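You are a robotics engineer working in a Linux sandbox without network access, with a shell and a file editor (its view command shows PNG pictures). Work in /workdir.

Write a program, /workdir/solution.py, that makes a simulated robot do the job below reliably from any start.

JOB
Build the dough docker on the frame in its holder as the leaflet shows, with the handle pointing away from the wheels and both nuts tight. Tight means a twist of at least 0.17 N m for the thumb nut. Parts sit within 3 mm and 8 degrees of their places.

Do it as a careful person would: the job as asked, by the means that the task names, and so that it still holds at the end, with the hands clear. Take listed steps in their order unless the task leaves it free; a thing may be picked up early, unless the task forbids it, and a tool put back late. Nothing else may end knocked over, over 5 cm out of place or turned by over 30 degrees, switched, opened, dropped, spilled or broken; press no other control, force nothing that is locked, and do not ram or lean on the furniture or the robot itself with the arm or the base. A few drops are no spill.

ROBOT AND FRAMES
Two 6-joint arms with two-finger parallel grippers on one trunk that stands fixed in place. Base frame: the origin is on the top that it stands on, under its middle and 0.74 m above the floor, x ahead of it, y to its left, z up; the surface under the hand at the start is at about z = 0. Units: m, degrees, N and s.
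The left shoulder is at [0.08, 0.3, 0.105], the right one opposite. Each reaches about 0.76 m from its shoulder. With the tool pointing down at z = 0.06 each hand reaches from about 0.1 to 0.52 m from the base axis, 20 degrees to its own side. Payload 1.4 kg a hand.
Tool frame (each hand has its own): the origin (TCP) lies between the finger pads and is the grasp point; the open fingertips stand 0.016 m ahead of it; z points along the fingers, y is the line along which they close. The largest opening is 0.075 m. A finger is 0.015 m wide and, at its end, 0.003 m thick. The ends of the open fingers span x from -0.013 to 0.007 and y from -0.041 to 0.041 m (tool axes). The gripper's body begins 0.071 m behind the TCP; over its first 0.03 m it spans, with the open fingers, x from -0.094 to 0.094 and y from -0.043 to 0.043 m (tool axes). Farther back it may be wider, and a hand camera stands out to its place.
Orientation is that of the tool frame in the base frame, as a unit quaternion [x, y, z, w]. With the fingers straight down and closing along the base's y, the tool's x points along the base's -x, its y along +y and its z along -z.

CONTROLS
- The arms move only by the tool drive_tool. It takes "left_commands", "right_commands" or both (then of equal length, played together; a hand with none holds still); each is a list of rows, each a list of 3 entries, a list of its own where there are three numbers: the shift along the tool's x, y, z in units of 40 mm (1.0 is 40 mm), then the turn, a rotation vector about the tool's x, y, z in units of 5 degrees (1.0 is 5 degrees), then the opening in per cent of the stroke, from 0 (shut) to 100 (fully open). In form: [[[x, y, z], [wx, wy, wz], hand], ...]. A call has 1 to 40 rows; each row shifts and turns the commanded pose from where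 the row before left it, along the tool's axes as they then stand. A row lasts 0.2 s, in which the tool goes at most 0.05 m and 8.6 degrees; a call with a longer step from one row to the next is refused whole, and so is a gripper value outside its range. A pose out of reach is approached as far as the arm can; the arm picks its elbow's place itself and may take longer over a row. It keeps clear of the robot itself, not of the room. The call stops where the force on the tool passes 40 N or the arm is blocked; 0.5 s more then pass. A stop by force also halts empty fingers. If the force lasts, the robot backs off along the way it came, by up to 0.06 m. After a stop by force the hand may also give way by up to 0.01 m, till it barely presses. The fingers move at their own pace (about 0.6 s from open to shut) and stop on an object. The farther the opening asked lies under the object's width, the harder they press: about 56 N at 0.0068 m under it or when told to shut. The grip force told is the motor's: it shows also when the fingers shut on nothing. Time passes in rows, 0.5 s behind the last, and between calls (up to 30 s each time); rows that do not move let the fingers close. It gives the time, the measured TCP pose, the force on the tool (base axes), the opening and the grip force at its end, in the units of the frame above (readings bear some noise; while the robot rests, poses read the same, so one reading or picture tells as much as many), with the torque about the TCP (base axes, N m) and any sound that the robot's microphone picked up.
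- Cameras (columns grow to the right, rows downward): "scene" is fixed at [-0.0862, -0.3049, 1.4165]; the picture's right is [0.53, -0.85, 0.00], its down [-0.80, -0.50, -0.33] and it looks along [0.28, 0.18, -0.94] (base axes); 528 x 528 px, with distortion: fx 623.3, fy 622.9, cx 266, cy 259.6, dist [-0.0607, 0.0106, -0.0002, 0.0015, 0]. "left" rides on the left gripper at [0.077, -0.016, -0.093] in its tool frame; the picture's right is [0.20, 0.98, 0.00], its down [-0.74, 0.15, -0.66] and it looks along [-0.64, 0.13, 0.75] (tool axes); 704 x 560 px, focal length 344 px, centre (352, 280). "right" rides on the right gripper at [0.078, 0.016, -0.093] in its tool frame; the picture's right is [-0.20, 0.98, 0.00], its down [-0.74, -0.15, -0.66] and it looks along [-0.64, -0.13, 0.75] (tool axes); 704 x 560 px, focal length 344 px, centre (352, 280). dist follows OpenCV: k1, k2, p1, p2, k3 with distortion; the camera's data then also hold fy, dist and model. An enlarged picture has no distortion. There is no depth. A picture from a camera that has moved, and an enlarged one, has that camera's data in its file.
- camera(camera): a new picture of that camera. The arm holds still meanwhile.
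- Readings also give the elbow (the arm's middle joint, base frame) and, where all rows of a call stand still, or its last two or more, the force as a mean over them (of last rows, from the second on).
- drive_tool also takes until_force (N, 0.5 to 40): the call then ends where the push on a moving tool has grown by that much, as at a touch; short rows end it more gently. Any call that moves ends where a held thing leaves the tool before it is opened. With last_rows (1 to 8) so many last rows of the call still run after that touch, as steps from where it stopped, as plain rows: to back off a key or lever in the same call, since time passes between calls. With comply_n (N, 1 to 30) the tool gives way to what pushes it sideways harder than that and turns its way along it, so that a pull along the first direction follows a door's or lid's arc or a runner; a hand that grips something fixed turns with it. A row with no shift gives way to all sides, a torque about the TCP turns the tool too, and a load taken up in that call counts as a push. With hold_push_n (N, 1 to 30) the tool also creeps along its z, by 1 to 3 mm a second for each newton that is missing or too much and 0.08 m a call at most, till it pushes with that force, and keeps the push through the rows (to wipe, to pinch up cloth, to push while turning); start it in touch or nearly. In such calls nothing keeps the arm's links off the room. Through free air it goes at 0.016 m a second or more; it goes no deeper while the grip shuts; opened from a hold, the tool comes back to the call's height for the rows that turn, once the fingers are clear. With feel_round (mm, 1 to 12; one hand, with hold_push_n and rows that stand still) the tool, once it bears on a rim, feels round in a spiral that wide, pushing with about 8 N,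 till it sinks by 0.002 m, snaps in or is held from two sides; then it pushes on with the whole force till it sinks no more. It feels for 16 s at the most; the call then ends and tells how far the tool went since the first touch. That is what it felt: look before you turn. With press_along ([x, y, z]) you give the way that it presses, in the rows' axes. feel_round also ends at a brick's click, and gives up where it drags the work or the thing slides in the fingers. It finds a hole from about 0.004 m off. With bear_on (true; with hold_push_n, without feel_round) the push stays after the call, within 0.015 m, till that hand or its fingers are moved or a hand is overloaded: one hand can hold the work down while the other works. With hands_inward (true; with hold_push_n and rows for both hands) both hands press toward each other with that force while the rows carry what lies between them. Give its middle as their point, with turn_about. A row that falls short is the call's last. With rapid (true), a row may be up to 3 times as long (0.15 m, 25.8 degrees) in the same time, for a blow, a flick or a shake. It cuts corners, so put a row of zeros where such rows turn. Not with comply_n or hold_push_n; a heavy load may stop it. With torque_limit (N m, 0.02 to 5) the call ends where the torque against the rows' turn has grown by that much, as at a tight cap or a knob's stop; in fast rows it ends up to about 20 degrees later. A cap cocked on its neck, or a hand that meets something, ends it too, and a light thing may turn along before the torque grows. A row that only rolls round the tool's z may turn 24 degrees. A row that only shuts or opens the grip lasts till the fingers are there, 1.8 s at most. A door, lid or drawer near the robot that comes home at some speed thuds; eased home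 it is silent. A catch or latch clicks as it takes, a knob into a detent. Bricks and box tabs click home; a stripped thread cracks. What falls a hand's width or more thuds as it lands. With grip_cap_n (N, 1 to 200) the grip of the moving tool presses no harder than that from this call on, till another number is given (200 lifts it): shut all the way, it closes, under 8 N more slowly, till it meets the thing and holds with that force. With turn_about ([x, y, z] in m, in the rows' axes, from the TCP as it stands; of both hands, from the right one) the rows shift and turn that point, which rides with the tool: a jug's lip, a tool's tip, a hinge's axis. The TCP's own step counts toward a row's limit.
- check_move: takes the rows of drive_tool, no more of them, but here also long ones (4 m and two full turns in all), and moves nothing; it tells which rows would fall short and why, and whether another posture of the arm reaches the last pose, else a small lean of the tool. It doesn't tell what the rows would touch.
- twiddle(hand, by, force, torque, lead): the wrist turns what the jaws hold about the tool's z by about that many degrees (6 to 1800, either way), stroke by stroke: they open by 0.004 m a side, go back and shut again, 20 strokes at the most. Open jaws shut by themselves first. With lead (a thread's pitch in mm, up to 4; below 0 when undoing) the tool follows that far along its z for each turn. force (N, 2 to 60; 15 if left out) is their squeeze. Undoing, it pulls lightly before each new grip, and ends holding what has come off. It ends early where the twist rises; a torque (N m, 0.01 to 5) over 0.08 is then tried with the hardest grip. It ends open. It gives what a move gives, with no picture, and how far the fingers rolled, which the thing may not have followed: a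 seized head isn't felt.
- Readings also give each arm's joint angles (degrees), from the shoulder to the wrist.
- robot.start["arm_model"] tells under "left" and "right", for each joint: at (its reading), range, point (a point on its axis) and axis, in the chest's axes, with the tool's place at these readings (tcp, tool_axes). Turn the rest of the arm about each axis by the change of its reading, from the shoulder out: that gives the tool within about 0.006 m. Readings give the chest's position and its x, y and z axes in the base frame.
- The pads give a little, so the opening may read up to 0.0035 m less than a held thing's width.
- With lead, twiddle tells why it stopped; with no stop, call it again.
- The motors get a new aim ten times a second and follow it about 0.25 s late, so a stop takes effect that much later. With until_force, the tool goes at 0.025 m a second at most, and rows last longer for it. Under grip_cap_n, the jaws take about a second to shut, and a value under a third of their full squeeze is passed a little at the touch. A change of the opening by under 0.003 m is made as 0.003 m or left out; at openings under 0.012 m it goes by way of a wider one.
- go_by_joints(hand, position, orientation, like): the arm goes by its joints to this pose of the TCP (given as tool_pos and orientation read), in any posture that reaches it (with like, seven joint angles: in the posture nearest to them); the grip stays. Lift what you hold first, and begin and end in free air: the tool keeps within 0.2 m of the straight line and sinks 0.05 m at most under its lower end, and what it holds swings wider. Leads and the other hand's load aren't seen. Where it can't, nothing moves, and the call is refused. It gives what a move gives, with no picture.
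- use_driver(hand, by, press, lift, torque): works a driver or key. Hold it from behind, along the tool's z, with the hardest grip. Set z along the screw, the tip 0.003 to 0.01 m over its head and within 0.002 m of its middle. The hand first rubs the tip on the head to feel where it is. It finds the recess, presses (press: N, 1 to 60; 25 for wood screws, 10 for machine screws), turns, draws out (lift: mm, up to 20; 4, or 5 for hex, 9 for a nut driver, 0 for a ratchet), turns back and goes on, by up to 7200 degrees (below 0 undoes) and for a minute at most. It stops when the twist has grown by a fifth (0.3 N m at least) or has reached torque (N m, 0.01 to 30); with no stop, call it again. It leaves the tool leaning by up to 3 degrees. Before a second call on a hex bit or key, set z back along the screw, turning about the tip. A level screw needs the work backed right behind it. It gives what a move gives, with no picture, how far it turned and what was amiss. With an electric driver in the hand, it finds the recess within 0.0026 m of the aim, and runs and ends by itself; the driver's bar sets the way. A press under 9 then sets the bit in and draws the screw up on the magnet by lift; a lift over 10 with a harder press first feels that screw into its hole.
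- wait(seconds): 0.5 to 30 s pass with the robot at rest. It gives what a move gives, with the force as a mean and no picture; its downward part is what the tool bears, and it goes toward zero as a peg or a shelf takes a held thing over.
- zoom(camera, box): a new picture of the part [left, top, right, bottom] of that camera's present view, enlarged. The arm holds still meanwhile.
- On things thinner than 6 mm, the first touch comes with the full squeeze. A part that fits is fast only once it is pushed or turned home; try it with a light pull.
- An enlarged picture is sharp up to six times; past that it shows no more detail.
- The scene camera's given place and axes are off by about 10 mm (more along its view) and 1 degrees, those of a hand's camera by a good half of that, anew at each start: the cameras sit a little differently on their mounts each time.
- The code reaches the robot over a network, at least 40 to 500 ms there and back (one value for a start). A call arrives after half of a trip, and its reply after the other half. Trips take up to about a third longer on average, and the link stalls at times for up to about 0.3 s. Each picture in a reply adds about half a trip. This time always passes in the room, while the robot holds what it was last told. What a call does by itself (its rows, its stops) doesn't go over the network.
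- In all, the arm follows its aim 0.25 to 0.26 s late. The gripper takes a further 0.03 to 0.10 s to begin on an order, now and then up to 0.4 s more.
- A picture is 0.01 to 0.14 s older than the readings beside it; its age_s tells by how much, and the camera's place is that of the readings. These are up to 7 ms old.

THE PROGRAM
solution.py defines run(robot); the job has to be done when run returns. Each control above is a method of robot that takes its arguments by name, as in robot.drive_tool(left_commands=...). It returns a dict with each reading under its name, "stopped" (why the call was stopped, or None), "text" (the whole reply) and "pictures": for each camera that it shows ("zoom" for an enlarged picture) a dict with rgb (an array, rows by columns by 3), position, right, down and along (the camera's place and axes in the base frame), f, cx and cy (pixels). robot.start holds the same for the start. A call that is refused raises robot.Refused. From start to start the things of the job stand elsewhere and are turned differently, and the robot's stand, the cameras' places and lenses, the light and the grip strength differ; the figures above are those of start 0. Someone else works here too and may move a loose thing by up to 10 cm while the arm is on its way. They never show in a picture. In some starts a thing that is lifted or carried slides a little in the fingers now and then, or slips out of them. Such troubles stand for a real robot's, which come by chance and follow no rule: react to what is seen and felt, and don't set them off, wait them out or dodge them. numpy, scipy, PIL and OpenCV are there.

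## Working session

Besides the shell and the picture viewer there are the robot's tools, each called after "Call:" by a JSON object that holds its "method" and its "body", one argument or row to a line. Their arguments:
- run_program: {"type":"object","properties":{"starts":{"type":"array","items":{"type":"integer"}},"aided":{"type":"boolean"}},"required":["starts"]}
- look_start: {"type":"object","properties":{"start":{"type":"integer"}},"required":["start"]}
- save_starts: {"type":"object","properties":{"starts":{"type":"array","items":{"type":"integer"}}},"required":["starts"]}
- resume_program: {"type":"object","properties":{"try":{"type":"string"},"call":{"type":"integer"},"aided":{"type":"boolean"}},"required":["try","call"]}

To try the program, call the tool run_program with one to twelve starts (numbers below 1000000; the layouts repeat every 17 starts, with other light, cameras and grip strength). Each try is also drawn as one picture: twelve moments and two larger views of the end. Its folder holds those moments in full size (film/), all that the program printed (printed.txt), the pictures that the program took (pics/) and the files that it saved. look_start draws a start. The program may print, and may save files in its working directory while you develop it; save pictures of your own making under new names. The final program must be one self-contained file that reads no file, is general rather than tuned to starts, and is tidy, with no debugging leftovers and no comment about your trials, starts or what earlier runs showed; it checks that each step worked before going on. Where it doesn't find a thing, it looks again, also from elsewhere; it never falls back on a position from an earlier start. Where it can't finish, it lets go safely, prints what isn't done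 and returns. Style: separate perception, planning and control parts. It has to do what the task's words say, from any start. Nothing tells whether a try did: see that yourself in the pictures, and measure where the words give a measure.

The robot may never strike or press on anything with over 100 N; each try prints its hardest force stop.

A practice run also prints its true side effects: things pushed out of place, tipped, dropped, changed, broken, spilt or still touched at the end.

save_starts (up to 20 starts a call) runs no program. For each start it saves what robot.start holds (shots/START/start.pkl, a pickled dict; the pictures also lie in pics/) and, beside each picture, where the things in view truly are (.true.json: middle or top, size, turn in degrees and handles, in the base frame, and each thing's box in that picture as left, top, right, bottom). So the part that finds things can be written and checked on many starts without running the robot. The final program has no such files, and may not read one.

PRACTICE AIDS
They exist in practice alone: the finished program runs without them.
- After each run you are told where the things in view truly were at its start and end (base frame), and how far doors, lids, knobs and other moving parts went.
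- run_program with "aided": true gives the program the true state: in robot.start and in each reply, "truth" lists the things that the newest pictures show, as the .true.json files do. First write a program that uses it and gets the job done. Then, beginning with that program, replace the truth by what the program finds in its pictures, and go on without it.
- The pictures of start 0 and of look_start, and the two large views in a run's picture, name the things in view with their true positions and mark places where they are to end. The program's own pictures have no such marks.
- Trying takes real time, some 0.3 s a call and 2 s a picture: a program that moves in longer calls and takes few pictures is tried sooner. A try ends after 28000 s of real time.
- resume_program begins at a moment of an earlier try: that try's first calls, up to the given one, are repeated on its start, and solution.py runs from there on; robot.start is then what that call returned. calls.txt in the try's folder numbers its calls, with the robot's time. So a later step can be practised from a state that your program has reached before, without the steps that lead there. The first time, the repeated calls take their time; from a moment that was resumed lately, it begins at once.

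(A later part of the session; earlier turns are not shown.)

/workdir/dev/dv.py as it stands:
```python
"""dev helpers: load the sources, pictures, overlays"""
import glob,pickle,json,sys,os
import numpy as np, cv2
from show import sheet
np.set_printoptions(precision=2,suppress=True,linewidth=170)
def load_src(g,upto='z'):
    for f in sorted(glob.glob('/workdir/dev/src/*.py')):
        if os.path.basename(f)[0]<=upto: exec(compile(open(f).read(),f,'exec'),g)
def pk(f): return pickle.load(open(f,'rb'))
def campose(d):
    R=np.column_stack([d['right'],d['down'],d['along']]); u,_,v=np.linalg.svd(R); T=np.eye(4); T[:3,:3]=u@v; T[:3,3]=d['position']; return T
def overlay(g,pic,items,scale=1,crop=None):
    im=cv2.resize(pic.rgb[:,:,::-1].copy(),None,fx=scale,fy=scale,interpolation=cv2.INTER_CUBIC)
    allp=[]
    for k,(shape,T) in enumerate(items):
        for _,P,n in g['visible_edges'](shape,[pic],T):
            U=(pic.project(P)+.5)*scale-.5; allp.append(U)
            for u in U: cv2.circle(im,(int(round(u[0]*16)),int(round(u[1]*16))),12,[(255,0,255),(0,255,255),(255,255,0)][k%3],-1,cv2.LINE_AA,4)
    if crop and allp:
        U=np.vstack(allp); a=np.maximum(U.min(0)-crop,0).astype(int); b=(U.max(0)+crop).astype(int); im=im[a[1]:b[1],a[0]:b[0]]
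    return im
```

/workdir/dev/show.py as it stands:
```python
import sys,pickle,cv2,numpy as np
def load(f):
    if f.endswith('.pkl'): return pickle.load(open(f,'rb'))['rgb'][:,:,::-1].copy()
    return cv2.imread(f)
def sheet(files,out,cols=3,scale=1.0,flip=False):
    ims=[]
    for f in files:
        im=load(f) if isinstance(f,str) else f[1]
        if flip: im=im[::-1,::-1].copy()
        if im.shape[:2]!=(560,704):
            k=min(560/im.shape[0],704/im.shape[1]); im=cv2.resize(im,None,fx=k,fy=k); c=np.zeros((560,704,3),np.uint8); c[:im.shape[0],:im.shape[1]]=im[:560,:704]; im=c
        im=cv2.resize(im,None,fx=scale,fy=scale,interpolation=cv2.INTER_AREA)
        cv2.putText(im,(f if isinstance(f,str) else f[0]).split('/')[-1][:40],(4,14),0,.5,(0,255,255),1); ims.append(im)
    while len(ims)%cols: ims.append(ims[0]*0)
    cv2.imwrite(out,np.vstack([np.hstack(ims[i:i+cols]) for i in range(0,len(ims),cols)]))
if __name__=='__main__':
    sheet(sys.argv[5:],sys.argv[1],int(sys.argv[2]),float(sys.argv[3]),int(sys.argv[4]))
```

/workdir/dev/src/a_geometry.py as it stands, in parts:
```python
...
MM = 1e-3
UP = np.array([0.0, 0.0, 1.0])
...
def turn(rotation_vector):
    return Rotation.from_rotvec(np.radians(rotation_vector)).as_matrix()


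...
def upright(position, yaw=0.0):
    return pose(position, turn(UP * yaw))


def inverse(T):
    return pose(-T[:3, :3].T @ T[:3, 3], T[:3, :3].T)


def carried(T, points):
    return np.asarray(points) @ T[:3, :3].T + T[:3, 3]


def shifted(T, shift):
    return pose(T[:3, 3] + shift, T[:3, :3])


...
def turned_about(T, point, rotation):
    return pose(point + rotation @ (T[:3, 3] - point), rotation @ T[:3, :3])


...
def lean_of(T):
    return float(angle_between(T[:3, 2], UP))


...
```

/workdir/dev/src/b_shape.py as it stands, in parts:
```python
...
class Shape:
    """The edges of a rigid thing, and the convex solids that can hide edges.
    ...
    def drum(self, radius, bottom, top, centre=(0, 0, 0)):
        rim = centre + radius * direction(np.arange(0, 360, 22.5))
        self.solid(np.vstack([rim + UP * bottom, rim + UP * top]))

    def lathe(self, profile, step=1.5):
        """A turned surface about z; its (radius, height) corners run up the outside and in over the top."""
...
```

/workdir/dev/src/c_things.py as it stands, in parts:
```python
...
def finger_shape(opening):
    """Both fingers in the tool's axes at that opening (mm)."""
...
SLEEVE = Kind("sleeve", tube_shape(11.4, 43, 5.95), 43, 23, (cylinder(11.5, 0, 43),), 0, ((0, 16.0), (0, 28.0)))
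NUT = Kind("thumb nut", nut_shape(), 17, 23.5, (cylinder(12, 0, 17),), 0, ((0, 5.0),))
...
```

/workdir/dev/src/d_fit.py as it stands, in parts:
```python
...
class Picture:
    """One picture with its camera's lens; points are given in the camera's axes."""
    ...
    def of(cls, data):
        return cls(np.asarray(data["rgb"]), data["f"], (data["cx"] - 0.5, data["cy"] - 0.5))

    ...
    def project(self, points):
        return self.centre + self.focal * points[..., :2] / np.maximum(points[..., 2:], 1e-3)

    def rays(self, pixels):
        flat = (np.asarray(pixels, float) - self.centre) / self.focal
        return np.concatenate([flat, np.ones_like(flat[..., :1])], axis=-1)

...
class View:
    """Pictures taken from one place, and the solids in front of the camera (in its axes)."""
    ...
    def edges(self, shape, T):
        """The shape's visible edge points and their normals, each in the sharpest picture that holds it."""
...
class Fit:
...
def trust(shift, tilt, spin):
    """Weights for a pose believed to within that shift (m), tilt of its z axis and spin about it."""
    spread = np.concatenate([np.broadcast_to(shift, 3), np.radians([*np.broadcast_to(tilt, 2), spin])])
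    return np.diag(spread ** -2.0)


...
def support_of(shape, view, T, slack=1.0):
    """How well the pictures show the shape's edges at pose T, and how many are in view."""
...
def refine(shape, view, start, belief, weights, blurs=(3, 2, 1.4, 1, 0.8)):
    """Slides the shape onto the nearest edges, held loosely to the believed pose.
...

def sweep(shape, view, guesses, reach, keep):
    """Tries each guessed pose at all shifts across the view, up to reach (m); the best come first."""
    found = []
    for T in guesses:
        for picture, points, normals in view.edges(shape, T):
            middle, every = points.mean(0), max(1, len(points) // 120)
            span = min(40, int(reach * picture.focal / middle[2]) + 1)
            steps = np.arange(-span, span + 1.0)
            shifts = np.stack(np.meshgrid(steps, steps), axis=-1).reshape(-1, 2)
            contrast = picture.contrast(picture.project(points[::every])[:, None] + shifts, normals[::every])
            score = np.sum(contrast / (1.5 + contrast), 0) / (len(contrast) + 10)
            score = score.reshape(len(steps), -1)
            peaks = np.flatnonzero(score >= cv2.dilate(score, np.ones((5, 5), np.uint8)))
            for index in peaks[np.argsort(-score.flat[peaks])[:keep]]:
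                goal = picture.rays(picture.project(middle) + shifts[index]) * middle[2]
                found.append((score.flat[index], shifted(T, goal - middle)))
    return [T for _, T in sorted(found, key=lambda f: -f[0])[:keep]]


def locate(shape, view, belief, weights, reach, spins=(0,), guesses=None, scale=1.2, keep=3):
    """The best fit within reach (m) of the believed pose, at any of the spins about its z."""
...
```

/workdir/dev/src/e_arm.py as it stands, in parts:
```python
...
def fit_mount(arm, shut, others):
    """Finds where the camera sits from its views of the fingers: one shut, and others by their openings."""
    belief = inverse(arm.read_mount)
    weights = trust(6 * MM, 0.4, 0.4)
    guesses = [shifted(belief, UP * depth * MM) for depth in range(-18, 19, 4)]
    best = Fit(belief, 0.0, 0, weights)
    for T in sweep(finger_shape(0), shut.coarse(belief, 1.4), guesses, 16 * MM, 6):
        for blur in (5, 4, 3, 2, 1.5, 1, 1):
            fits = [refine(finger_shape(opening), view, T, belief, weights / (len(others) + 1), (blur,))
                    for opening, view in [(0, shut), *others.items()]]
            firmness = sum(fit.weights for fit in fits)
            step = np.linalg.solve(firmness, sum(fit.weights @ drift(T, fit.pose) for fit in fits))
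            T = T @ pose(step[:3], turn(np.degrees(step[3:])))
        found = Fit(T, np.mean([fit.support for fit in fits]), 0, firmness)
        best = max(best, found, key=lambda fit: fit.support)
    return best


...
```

```bash
cd /workdir/runs/015_start0; cut -c1-250 log.txt | sed 's/\[0\.[0-9][0-9]* *0\.[0-9 .]*\] est/est/'
```

```text
 490   538 0.23 42/45
 492   541 sight thumb nut 0.0 0 [0. 0. 0.] 0.0 est-true [ 0.   0.  -0.5] yaw -0.0 true tilt 0 est 0.0
 498   548 at pick [-3.65 -5.41 -3.49] [0.4, 1.7, 1.1]
 499   550 gripped 21.6 22.1
 501   551 held 0.54 179 [ 2.39 -0.84  0.69] [0.74 8.28 0.02] est-true [2.26 1.9  1.65] yaw -0.0 true tilt 1 est 8.0
 503   554 held 0.58 181 [ 1.2  -0.16 -0.03] [-0.47  0.01 -0.  ] est-true [ 1.22  4.27 -1.6 ] yaw -0.0 true tilt 8 est 3.2
 503   554 frame 0.19 63 [1.64 2.25 4.91] [-0.28 -0.35 -0.05] est-true [2.94 2.27 5.41] yaw 0.0 true tilt 0 est 0.4
 510   561 held 0.55 182 [ 0.46 -0.06 -0.02] [-0.13  0.06 -0.  ] est-true [ 1.3   4.81 -1.68] yaw 0.0 true tilt 6 est 0.3
 510   561 frame 0.19 92 [-0.22 -6.39 -3.63] [0.23 1.45 0.9 ] est-true [ 1.52 -4.75 -3.11] yaw 1.0 true tilt 0 est 1.5
 515   566 checkpoint over 515
 516   567 150 [1.71 2.42 7.74] [-3.1, -0.5, 3.0] link [451 -14 154] y-90 t1 | nut [453  11 168] y146 t8 | frame [450 -10  81] y-90 t0
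 517   568 148 [1.76 2.5  9.65] [0.9, 0.4, 5.8] link [451 -14 154] y-90 t1 | nut [453  11 168] y146 t8 | frame [450 -10  81] y-90 t0
 518   569 146 [ 2.71  3.28 11.53] [2.6, 0.7, 7.4] link [452 -14 154] y-90 t1 | nut [455  12 168] y146 t9 | frame [451 -10  81] y-90 t1
 519   570 144 [ 3.18  3.39 13.29] [0.8, 0.0, 6.2] link [453 -14 154] y-90 t1 | nut [455  12 168] y146 t9 | frame [451 -10  81] y-90 t1
 520   570 held 0.55 182 [ 0.54 -0.07  0.04] [-0.31 -0.17 -0.  ] est-true [ 1.48  4.52 -3.59] yaw -0.0 true tilt 9 est 2.4
 520   570 frame 0.19 146 [-3.1  -2.77  4.42] [ 0.86  0.48 -0.77] est-true [-1.81 -7.08  1.33] yaw 0.2 true tilt 1 est 2.2
 520   570 z 158.73
 521   575 turned [  8.28 -21.29  -3.05] -15/56 [-0.7, -4.5, -3.1] [0.04, 0.04, 0.07] nut [455 -12 161] y45 t12 | frame [451 -10  81] y-90 t1
 522   575 held 0.56 183 [-0.39  0.01 -0.11] [-0.61  0.25 -0.  ] est-true [ 3.76 -0.53  0.46] yaw -0.0 true tilt 12 est 7.9
 522   575 frame 0.24 96 [-4.53  2.7  -2.89] [ 0.74 -0.99 -0.47] est-true [-2.33 -2.93 -6.01] yaw 0.5 true tilt 0 est 1.1
 523   576 opened frame [450 -10  81] y-90 t0
 525   583 shut 0.0 [ -4.11  -6.19 -13.41] frame [450 -10  81] y-90 t0
 526   587 turned [  8.18 -21.13  -3.34] -15/56 [-3.7, -10.4, -5.2] [0.08, 0.05, 0.09] frame [450 -10  81] y-90 t0
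 527   587 held 0.24 203 [ 0.48 -1.95 -1.78] [-5.66  9.55 -0.05] est-true [-97.8  241.67 150.9 ] yaw -0.0 true tilt 180 est 13.1
 527   587 frame 0.2 62 [ 0.26  2.17 -3.75] est-true [ 1.82 -2.52 -6.86] yaw 1.0 true tilt 0 est 1.5
 528   588 opened frame [450 -10  81] y-90 t0
 530   595 shut 0.0 [  0.73  -0.56 -14.38] frame [450 -10  81] y-90 t0
 531   599 turned [ 13.85 -19.25  -9.68] -15/67 [-1.0, -4.3, -2.0] [0.03, 0.02, 0.04] frame [450 -10  81] y-90 t0
 532   599 held 0.17 174 [ 6.28 -4.37  1.94] [-2.19  2.47 -0.  ] est-true [-88.59 240.14 150.11] yaw 0.0 true tilt 180 est 9.3
 532   599 frame 0.34 85 [10.92 -0.35  9.75] [-1.99  0.09  0.84] est-true [10.65 -5.07  6.66] yaw 1.8 true tilt 0 est 2.3
 533   601 opened frame [451  -9  82] y-90 t1
 535   606 shut 0.0 [  2.31   2.41 -14.09] frame [450 -10  81] y-90 t0
 536   611 turned [ 15.58 -16.24 -10.2 ] -15/69 [-0.1, -5.5, -3.4] [0.07, 0.04, 0.08] frame [450  -9  81] y-90 t0
 537   611 held 0.25 163 [ 2.19 -2.07  1.93] [ 5.27 -2.11  0.01] [1.1  0.18 0.15 0.53 0.33 3.98] est-true [-91.27 245.49 150.29] yaw 0.0 true tilt 180 est 7.7
 537   611 frame 0.36 68 [3.43 0.68 6.16] [-0.66 -0.71  0.47] est-true [ 4.36 -5.72  3.04] yaw 1.5 true tilt 0 est 0.9
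 538   612 opened frame [451  -5  84] y-90 t4
 540   618 shut 0.0 [  1.13  -0.11 -18.46] frame [450 -10  81] y-90 t1
 541   623 turned [ 15.32 -19.14  -5.54] -15/67 [-2.7, -10.5, -2.6] [0.06, 0.06, 0.08] frame [450  -9  81] y-90 t0
 542   623 held 0.28 136 [ 0.22 -1.29  2.07] [ 5.02 -6.6   0.02] [1.47 0.3  0.08 0.56 0.33 3.98] est-true [-94.03 245.24 154.94] yaw 0.0 true tilt 180 est 12.5
 542   623 frame 0.24 81 [6.37 0.07 7.88] [-1.16 -0.83  0.3 ] est-true [ 6.86 -6.45  4.77] yaw 1.3 true tilt 0 est 1.1
 543   624 opened frame [451  -6  84] y-90 t4
 545   631 shut 0.0 [ -1.51  -2.65 -19.08] frame [450 -10  81] y-90 t0
```

```bash
cd /workdir/runs/015_start0/dbg; ls *.jpg; python ../../../dev/show.py /tmp/s.png 3 0.7 1 $(ls *.jpg | head -6); cat ../calls.txt | head -5; ls -la --time-style=full-iso .. | head -12
```

```text
0492_sight.jpg
0501_held.jpg
0503_aim.jpg
0510_aim.jpg
0520_aim.jpg
0522_aim.jpg
0527_aim.jpg
0532_aim.jpg
0537_aim.jpg
0542_aim.jpg
1 0.8 s drive_tool
2 0.9 s zoom
3 1.0 s camera
4 2.5 s drive_tool
5 2.6 s zoom
total 1296
drwxr-xr-x  6 agent agent    4096 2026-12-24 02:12:36.022890046 +0000 .
drwxr-xr-x 35 agent agent    4096 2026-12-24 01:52:49.478846678 +0000 ..
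-rw-r--r--  1 agent agent   11552 1970-01-01 00:00:00.000000000 +0000 calls.txt
drwxr-xr-x  2 agent agent    4096 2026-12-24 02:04:20.830871947 +0000 cp
drwxr-xr-x  2 agent agent    4096 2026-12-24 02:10:44.527334607 +0000 dbg
drwxr-xr-x  2 agent agent    4096 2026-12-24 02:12:35.978890044 +0000 film
-rw-r--r--  1 agent agent 1203325 1970-01-01 00:00:00.000000000 +0000 film.png
-rw-r--r--  1 agent agent    4351 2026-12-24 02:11:47.638888277 +0000 log.txt
drwxr-xr-x  2 agent agent    4096 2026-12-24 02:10:44.153442139 +0000 pics
-rw-r--r--  1 agent agent       0 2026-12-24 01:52:50.066350930 +0000 printed.txt
-rw-r--r--  1 agent agent   74352 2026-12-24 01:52:49.492339554 +0000 solution.py
```

View /tmp/s.png

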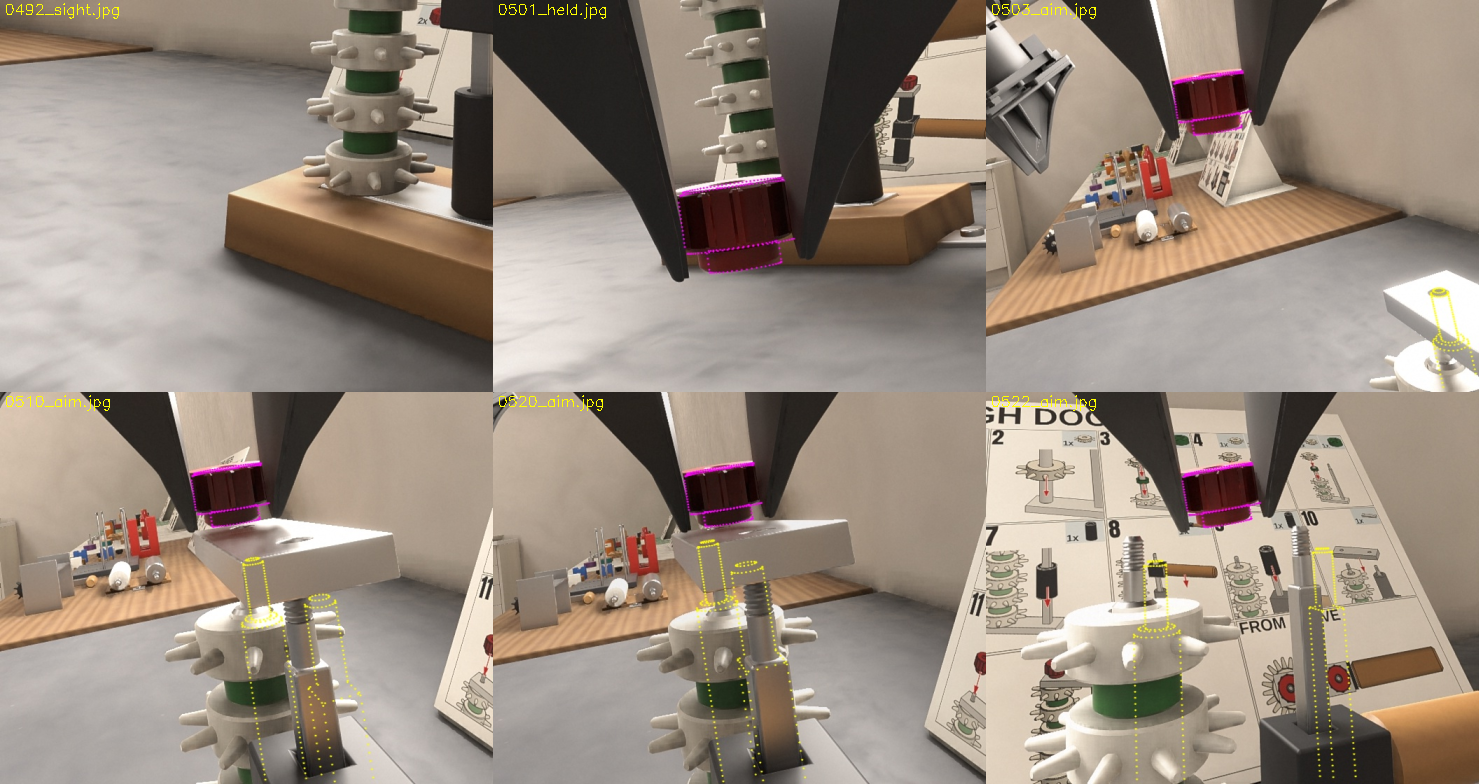

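```bash
cd /workdir/runs/015_start0; ls -la --time-style=full-iso dbg/*.jpg | awk '{print $7,$9}'; ls -la --time-style=full-iso ../014_start0/cp/* | awk '{print $7,$9}' | sed -n '1p;5p;10p;15p;$p'; uptime; ps aux --sort=-%cpu | head -5; cd /workdir/dev; python -c "
from dv import *
for f in ['../runs/014_start0/dbg/0489_end.pkl','../runs/015_start0/dbg/0492_sight.pkl','../runs/015_start0/dbg/0503_aim.pkl']:
  d=pk(f); print(f,d['joints']); [print('  ',t) for t in d['truth'] if t['name'] in('top link','docker handle','docker frame')]
"
```

```text
02:03:13.748823356 dbg/0492_sight.jpg
02:03:27.572147742 dbg/0501_held.jpg
02:03:34.554764885 dbg/0503_aim.jpg
02:03:48.315375765 dbg/0510_aim.jpg
02:04:54.525192839 dbg/0520_aim.jpg
02:05:45.606398874 dbg/0522_aim.jpg
02:06:22.626005368 dbg/0527_aim.jpg
02:07:21.626545931 dbg/0532_aim.jpg
02:09:01.128314360 dbg/0537_aim.jpg
02:10:44.527334607 dbg/0542_aim.jpg
01:18:49.137157299 ../014_start0/cp/0206.pkl
01:21:40.448717538 ../014_start0/cp/0276.pkl
01:25:52.955214067 ../014_start0/cp/0363.pkl
01:29:30.349950920 ../014_start0/cp/0434.pkl
01:31:32.476619350 ../014_start0/cp/0489.pkl
 02:13:15 up  3:58,  0 users,  load average: 0.20, 0.06, 0.02
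USER       PID %CPU %MEM    VSZ   RSS TTY      STAT START   TIME COMMAND
root         1  0.2  0.3  66840 14904 ?        S<Ll Dec23   0:37 /process_api --firecracker-init --addr 0.0.0.0:2024 --max-ws-buffer-size 32768 --block-local-connections --log-vsock-port 5002 --control-vsock-port 5001 --listen-vsock-port 2024 --tcp-readiness-only --auth-required
root      1626  0.2  0.0      0     0 ?        I    Dec23   0:18 [kdamond.0]
root      3568  0.1  0.0      0     0 ?        I    02:11   0:00 [kworker/0:1-events]
../runs/014_start0/dbg/0489_end.pkl [-28.97  39.04  44.11  73.97 -39.25  52.77]
   {'name': 'docker handle', 'centre': [0.45, -0.092, 0.105], 'size': [0.138, 0.026, 0.026], 'yaw': -90.0, 'tilt': 2, 'foot_top_z': [0.089, 0.12]}
   {'name': 'top link', 'centre': [0.45, -0.01, 0.136], 'size': [0.08, 0.028, 0.008], 'yaw': -90.0, 'tilt': 2, 'foot_top_z': [0.13, 0.141]}
   {'name': 'docker frame', 'centre': [0.45, -0.01, 0.081], 'size': [0.08, 0.028, 0.137], 'yaw': -90.0, 'tilt': 0, 'foot_top_z': [0.013, 0.15]}
../runs/015_start0/dbg/0492_sight.pkl [ 51.21 -16.9  134.38   2.64 -19.49  -1.39]
   {'name': 'docker handle', 'centre': [0.45, -0.092, 0.098], 'size': [0.138, 0.026, 0.026], 'yaw': -90.0, 'tilt': 2, 'foot_top_z': [0.082, 0.113]}
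   {'name': 'top link', 'centre': [0.45, -0.015, 0.154], 'size': [0.08, 0.028, 0.008], 'yaw': -90.0, 'tilt': 0, 'foot_top_z': [0.15, 0.158]}
   {'name': 'docker frame', 'centre': [0.45, -0.01, 0.081], 'size': [0.08, 0.028, 0.137], 'yaw': -90.0, 'tilt': 0, 'foot_top_z': [0.013, 0.15]}
../runs/015_start0/dbg/0503_aim.pkl [ 31.33   7.74  78.93  49.57  41.1  -38.79]
   {'name': 'docker handle', 'centre': [0.45, -0.092, 0.098], 'size': [0.138, 0.026, 0.026], 'yaw': -90.0, 'tilt': 2, 'foot_top_z': [0.082, 0.113]}
   {'name': 'top link', 'centre': [0.45, -0.015, 0.154], 'size': [0.08, 0.028, 0.008], 'yaw': -90.0, 'tilt': 0, 'foot_top_z': [0.15, 0.158]}
   {'name': 'docker frame', 'centre': [0.45, -0.01, 0.081], 'size': [0.08, 0.028, 0.137], 'yaw': -90.0, 'tilt': 0, 'foot_top_z': [0.013, 0.15]}
```

```bash
cd /workdir/dev; export OMP_NUM_THREADS=1; cat >> dv.py <<'EOF'
def dbgview(g,f):
    d=pk(f); sh=g['Shape'](); sh.solids=d['blind']
    return d,g['View']([g['Picture'](*p) for p in d['pics']],sh)
def overlay(g,view,items,scale=1,crop=None,gamma=1):
    pic=view.pictures[0]; im=(255*(pic.rgb[:,:,::-1]/255.)**gamma).astype(np.uint8)
    im=cv2.resize(im,None,fx=scale,fy=scale,interpolation=cv2.INTER_CUBIC); allp=[]
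    for k,(shape,T) in enumerate(items):
        for _,P,n in g['View']([pic],view.blind).edges(shape,T):
            U=(pic.project(P)+.5)*scale-.5; allp.append(U)
            for u in U: cv2.circle(im,(int(round(u[0]*16)),int(round(u[1]*16))),14,[(255,0,255),(0,255,255),(255,255,0)][k%3],-1,cv2.LINE_AA,4)
    if crop and allp:
        U=np.vstack(allp); a=np.maximum(U.min(0)-crop,0).astype(int); b=(U.max(0)+crop).astype(int); im=im[a[1]:b[1],a[0]:b[0]]
    return im
EOF
cat > t20.py <<'EOF'
from dv import *
load_src(globals(),'g')
out=[]
for f,kind in (('014_start0/dbg/0374_held',SLEEVE),('014_start0/dbg/0376_aim',SLEEVE),('015_start0/dbg/0501_held',NUT)):
    d,v=dbgview(globals(),'../runs/'+f+'.pkl'); T=d['poses'][0]; mid=carried(T,UP*kind.height*MM*.7)
    ax=d['cit'][:3,:3].T@[0,1,0]; best=[]
    for a in range(-14,15,2):
        G=turned_about(T,mid,turn(ax*a)); fit=locate(kind.shape,v,G,trust(.004,.3,.3),.002); best.append((a,fit))
    print(f,[(a,round(x.support,2),round(lean_of(d['camera']@x.pose))) for a,x in best])
    a,fit=max(best,key=lambda b:b[1].support)
    out+=[('raw',overlay(globals(),v,[(kind.shape,fit.pose)],2,40,.5))]
    v.blind.solids=[]
sheet(out,'/tmp/s.png',3,.9,True)
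EOF
python t20.py
```

```text
014_start0/dbg/0374_held [(-14, 0.37, 3), (-12, 0.67, 0), (-10, 0.71, 1), (-8, 0.54, 3), (-6, 0.55, 4), (-4, 0.51, 7), (-2, 0.52, 8), (0, 0.51, 10), (2, 0.5, 12), (4, 0.48, 14), (6, 0.55, 16), (8, 0.58, 18), (10, 0.56, 20), (12, 0.5, 22), (14, 0.45, 24)]
014_start0/dbg/0376_aim [(-14, 0.55, 13), (-12, 0.65, 10), (-10, 0.66, 9), (-8, 0.59, 7), (-6, 0.46, 5), (-4, 0.45, 3), (-2, 0.46, 0), (0, 0.5, 1), (2, 0.47, 4), (4, 0.46, 5), (6, 0.41, 7), (8, 0.41, 9), (10, 0.4, 11), (12, 0.4, 13), (14, 0.39, 15)]
015_start0/dbg/0501_held [(-14, 0.32, 6), (-12, 0.32, 4), (-10, 0.45, 1), (-8, 0.51, 0), (-6, 0.49, 2), (-4, 0.49, 4), (-2, 0.54, 6), (0, 0.54, 8), (2, 0.46, 10), (4, 0.46, 12), (6, 0.38, 13), (8, 0.36, 15), (10, 0.3, 18), (12, 0.29, 20), (14, 0.3, 22)]
```

View /tmp/s.png

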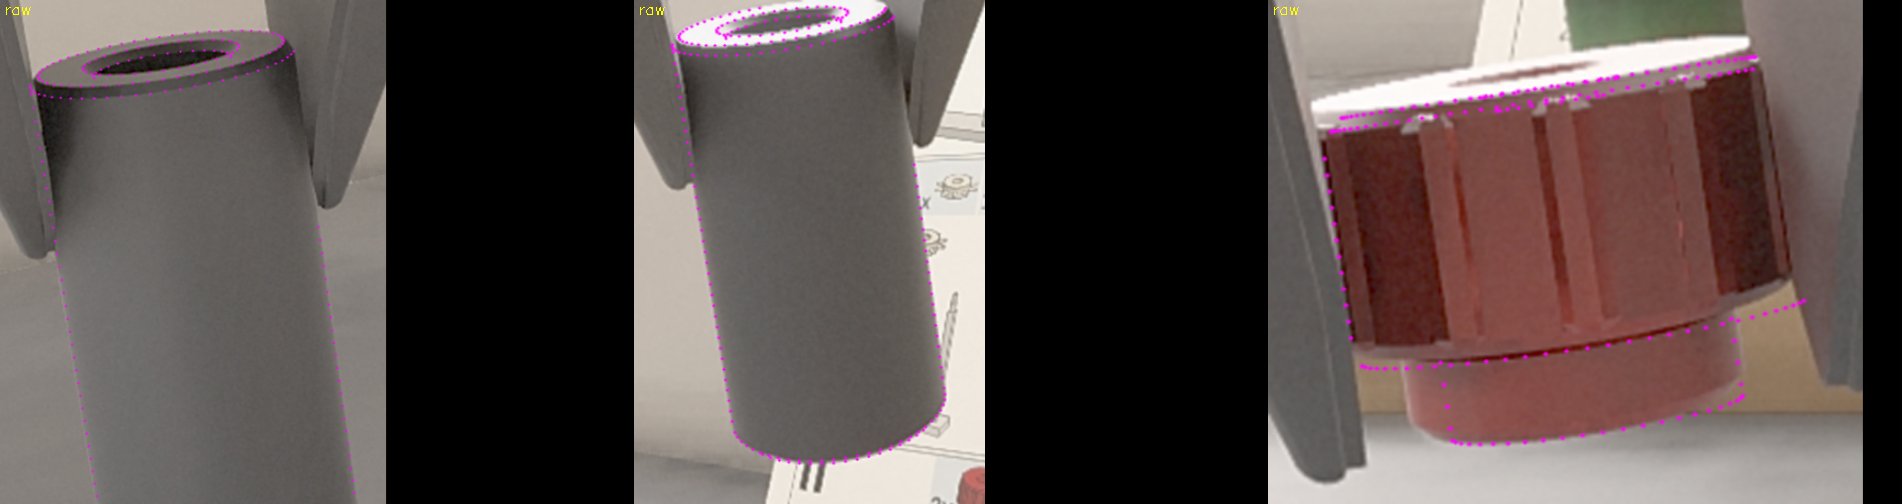

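```bash
cd /workdir/dev; cat t10.py | head -60; ls ../runs/006_start17 | head -60
```

```text
from t4 import *
from t1 import RUNS as R6
import t2
def handle(x0,x1,hy,h,q,c,wr,end,wc,wn,rd):
    s=Shape(); s.block((-x0,-hy,0),(x1,hy,h),1.2,rd)
    for k in range(4):
        o=direction(90.*k); t=np.cross(UP,o)
        s.line(o*(q+c)-t*q+UP*h,o*(q+c)+t*q+UP*h,UP,UP,.8); s.line(o*q-t*q+UP*(h-c),o*q+t*q+UP*(h-c),UP-o,-o,.8)
    a=Shape(); a.lathe([(wr-wn,x1),(wr,x1+wn),(wr,end-wc),(wr-wc,end),(0,end)],2); a.drum(wr-.3,x1+wn,end-wc)
    return s.add(a,pose((0,0,h/2e3),turn(np.array([0,90.,0]))))
def nut(r,h,b,ci,co,cr,ch,rib,rt):
    s=Shape(); s.lathe([(0,0),(cr,0),(cr,ch),(rt,ch),(rt,ch+1)],1); s.lathe([(r,h-co-1),(r,h-co),(r-co,h),(b+ci,h),(b,h-ci),(b,0)],.8); s.drum(r,ch,h-co)
    s.rod((0,0,ch+1),(0,0,h-1.5),rib,rib,.8)
    return s
def go(name,build,dims,free,sets,W,yaws=(0,),reach=25):
    obs=[]
    for files in sets:
        D=[pk(f) for f in files]; pics=[Picture.of(d) for d in D]; C=campose(D[0])
        C=turned_about(C,toolpose(D[0],'right')[:3,3],turn(np.array([2,5.3,-1.])))
        f=t2.locate(build(**dims),pics,inverse(C)@W,reach,yaws); print(files[0],round(f.support,2))
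        if f.support>.45: obs.append([pics,f.pose])
    d=calib(build,dims,free,obs,(4,3,2,1.5,1,1,.8,.8)*2); print(name,{k:round(float(v),2) for k,v in d.items()},[round(support_of(build(**d),*o).support,2) for o in obs])
    return [(name,overlay(globals(),o[0][-1],[(build(**d),o[1])],2,20)) for o in obs[:2]]
if __name__=='__main__':
    ims=go('handle',handle,dict(x0=13,x1=16,hy=13,h=26,q=4.3,c=.8,wr=12.5,end=125,wc=2.3,wn=2.3,rd=1),['x0','x1','q','c','wr','end','wn','wc','rd'],[[r+'/link.pkl',r+'/handle_z.pkl'] for r in R6],upright((.413,-.1915,0),98))
    ims+=go('nut',nut,dict(r=11.3,h=17,b=2.8,ci=.8,co=.6,cr=7.5,ch=4.5,rib=11.8,rt=11.5),['b','ci','co','cr','ch','rib','r','rt'],[[r+'/nut_z.pkl'] for r in R6],upright((.501,-.296,0),165))
    ims+=go('link',t2.link,dict(gap=52,hx=40,hy=14,h=8,b=3.5,rx=28,ry=16,rz=12),['hx','hy','h','b','rx','ry','rz'],[[r+'/link_z.pkl'] for r in R6],upright((.345,-.22,.012),-90))
    sheet(ims,'/tmp/a.png',3,.9,1)
calls.txt
film
film.png
handle_z.pkl
l_open.pkl
l_shut.pkl
l_shut_z.pkl
link.pkl
link_z.pkl
nut.pkl
nut_z.pkl
pics
post_l.pkl
post_l_z.pkl
post_l_z2.pkl
post_r.pkl
post_r_z.pkl
printed.txt
ring.pkl
ring_z.pkl
side.pkl
side_z.pkl
side_z6.pkl
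side_z6shut.pkl
sleeve.pkl
sleeve_z.pkl
solution.py
wheel.pkl
wheel_z.pkl
```

```bash
cd /workdir/dev; export OMP_NUM_THREADS=1; python - <<'EOF'
p='src/d_fit.py'; s=open(p).read()
i=s.index('def sweep(')
s=s[:i]+'''def sweep(shape, view, guess, reach, keep):
    """Tries the guessed pose at all shifts across the view, up to reach (m); the best with their scores."""
    found = []
    for picture, points, normals in view.edges(shape, guess):
        middle, every = points.mean(0), max(1, len(points) // 120)
        span = min(40, int(reach * picture.focal / middle[2]) + 1)
        steps = np.arange(-span, span + 1.0)
        shifts = np.stack(np.meshgrid(steps, steps), axis=-1).reshape(-1, 2)
        contrast = picture.contrast(picture.project(points[::every])[:, None] + shifts, normals[::every])
        score = np.sum(contrast / (1.5 + contrast), 0) / (len(contrast) + 10)
        score = score.reshape(len(steps), -1)
        peaks = np.flatnonzero(score >= cv2.dilate(score, np.ones((5, 5), np.uint8)))
        for index in peaks[np.argsort(-score.flat[peaks])[:keep]]:
            goal = picture.rays(picture.project(middle) + shifts[index]) * middle[2]
            found.append((score.flat[index], shifted(guess, goal - middle)))
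    return found


def locate(shape, view, guesses, weights, reach, scale=1.5, keep=3):
    """The best fit within reach (m) of any of the guessed poses, each of which is trusted by those weights."""
    coarse = view.coarse(guesses[0], scale)
    starts = [(score, T, guess) for guess in guesses for score, T in sweep(shape, coarse, guess, reach, keep)]
    best = Fit(guesses[0], 0.0, 0, weights)
    for _, T, guess in sorted(starts, key=lambda start: -start[0])[:keep]:
        T = refine(shape, coarse, T, guess, weights, (2, 1.4, 1)).pose
        best = max(best, refine(shape, view, T, guess, weights), key=lambda fit: fit.support)
    return best


'''
open(p,'w').write(s)
p='src/e_arm.py'; s=open(p).read()
s=s.replace("""    for T in sweep(finger_shape(0), shut.coarse(belief, 1.4), guesses, 16 * MM, 6):
""","""    starts = [start for guess in guesses for start in sweep(finger_shape(0), shut.coarse(belief, 1.4), guess, 16 * MM, 6)]
    for _, T in sorted(starts, key=lambda start: -start[0])[:6]:
""")
open(p,'w').write(s)
EOF
cat > dims.py <<'EOF'
from dv import *
load_src(globals(),'g')
def tune(build,dims,free,obs,steps=(.4,.2,.1,.05),tilt=1.):
    def score(d,update=False):
        sh=build(**d); tot=0
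        for o in obs:
            f=refine(sh,o[0],o[1],o[2],trust(.01,tilt,5),(2,1.3,1)); tot+=support_of(sh,o[0],f.pose,1.2)[0]
            if update: o[1]=f.pose
        return tot/len(obs)
    best=score(dims,True); print('start',best)
    for st in steps:
        for rep in range(2):
            for k in free:
                for sg in (1,-1):
                    while True:
                        d=dict(dims); d[k]+=sg*st; s=score(d)
                        if s>best+.001: dims=d; best=score(d,True); best=max(best,s)
                        else: break
        print(st,round(best,3),{k:round(v,2) for k,v in dims.items()})
    return dims
EOF
cat > t21.py <<'EOF'
from dims import *
def nut(r,h,b,ci,co,cr,ch,cb,hb):
    s=Shape(); s.lathe([(0,0),(cr-hb,0),(cr,hb),(cr,ch),(r-cb,ch),(r,ch+cb),(r,ch+cb+.1)],.8)
    s.lathe([(r,h-co-.1),(r,h-co),(r-co,h),(b+ci,h),(b,h-ci),(b,0)],.8); s.drum(r,ch+.3,h-co); s.drum(cr-.3,.3,ch)
    return s
dims=dict(r=11.2,h=17,b=2.8,ci=.8,co=.6,cr=8.2,ch=5,cb=.6,hb=.5)
obs=[]
d,v=dbgview(globals(),'../runs/015_start0/dbg/0501_held.pkl'); T=d['poses'][0]; ax=d['cit'][:3,:3].T@[0,1,0]
G=turned_about(T,carried(T,UP*.012),turn(ax*-8)); print(lean_of(d['camera']@G))
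for f in ('0501_held','0503_aim'):
    d,v=dbgview(globals(),f'../runs/015_start0/dbg/{f}.pkl'); fit=locate(nut(**dims),v,[shifted(G,UP*z*MM) for z in (-4,-2,0,2,4)],trust(.004,.5,.3),.003); print(fit.support); obs.append([v,fit.pose,fit.pose])
for r in glob.glob('../runs/006_*')[:4]:
    d=pk(r+'/nut_z.pkl'); v=View([Picture.of(d)]); C=campose(d); R=d['readings']; C=turned_about(C,np.array(R['right_tool_pos']),turn(np.array([2,5.3,-1.])))
    G=inverse(C)@upright((.501,-.296,0),165); fit=locate(nut(**dims),v,[G],trust(.02,5,5),.025,keep=5); print(r,fit.support)
    if fit.support>.35: obs.append([v,fit.pose,fit.pose])
dims=tune(nut,dims,['r','b','ci','co','cr','ch','cb','hb'],obs,(.3,.15))
sheet([('n',overlay(globals(),o[0],[(nut(**dims),o[1])],2,30,.6)) for o in obs],'/tmp/s.png',3,.8,True)
EOF
time python t21.py
```

```text
1.007663667475806
0.538912595694375
0.551242255478196
../runs/006_start34 0.4529015564102507
../runs/006_start102 0.4499829725698781
../runs/006_start17 0.4563211247084741
../runs/006_start68 0.42452491716087887
start 0.5323298519089315
0.3 0.6 {'r': 10.6, 'h': 17, 'b': 2.8, 'ci': 0.8, 'co': 0.6, 'cr': 7.0, 'ch': 4.7, 'cb': 0.3, 'hb': 0.2}
0.15 0.634 {'r': 10.6, 'h': 17, 'b': 2.8, 'ci': 0.8, 'co': 0.75, 'cr': 7.0, 'ch': 4.85, 'cb': 0.45, 'hb': 0.2}
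real	0m4.359s
user	0m4.089s
sys	0m0.189s
```

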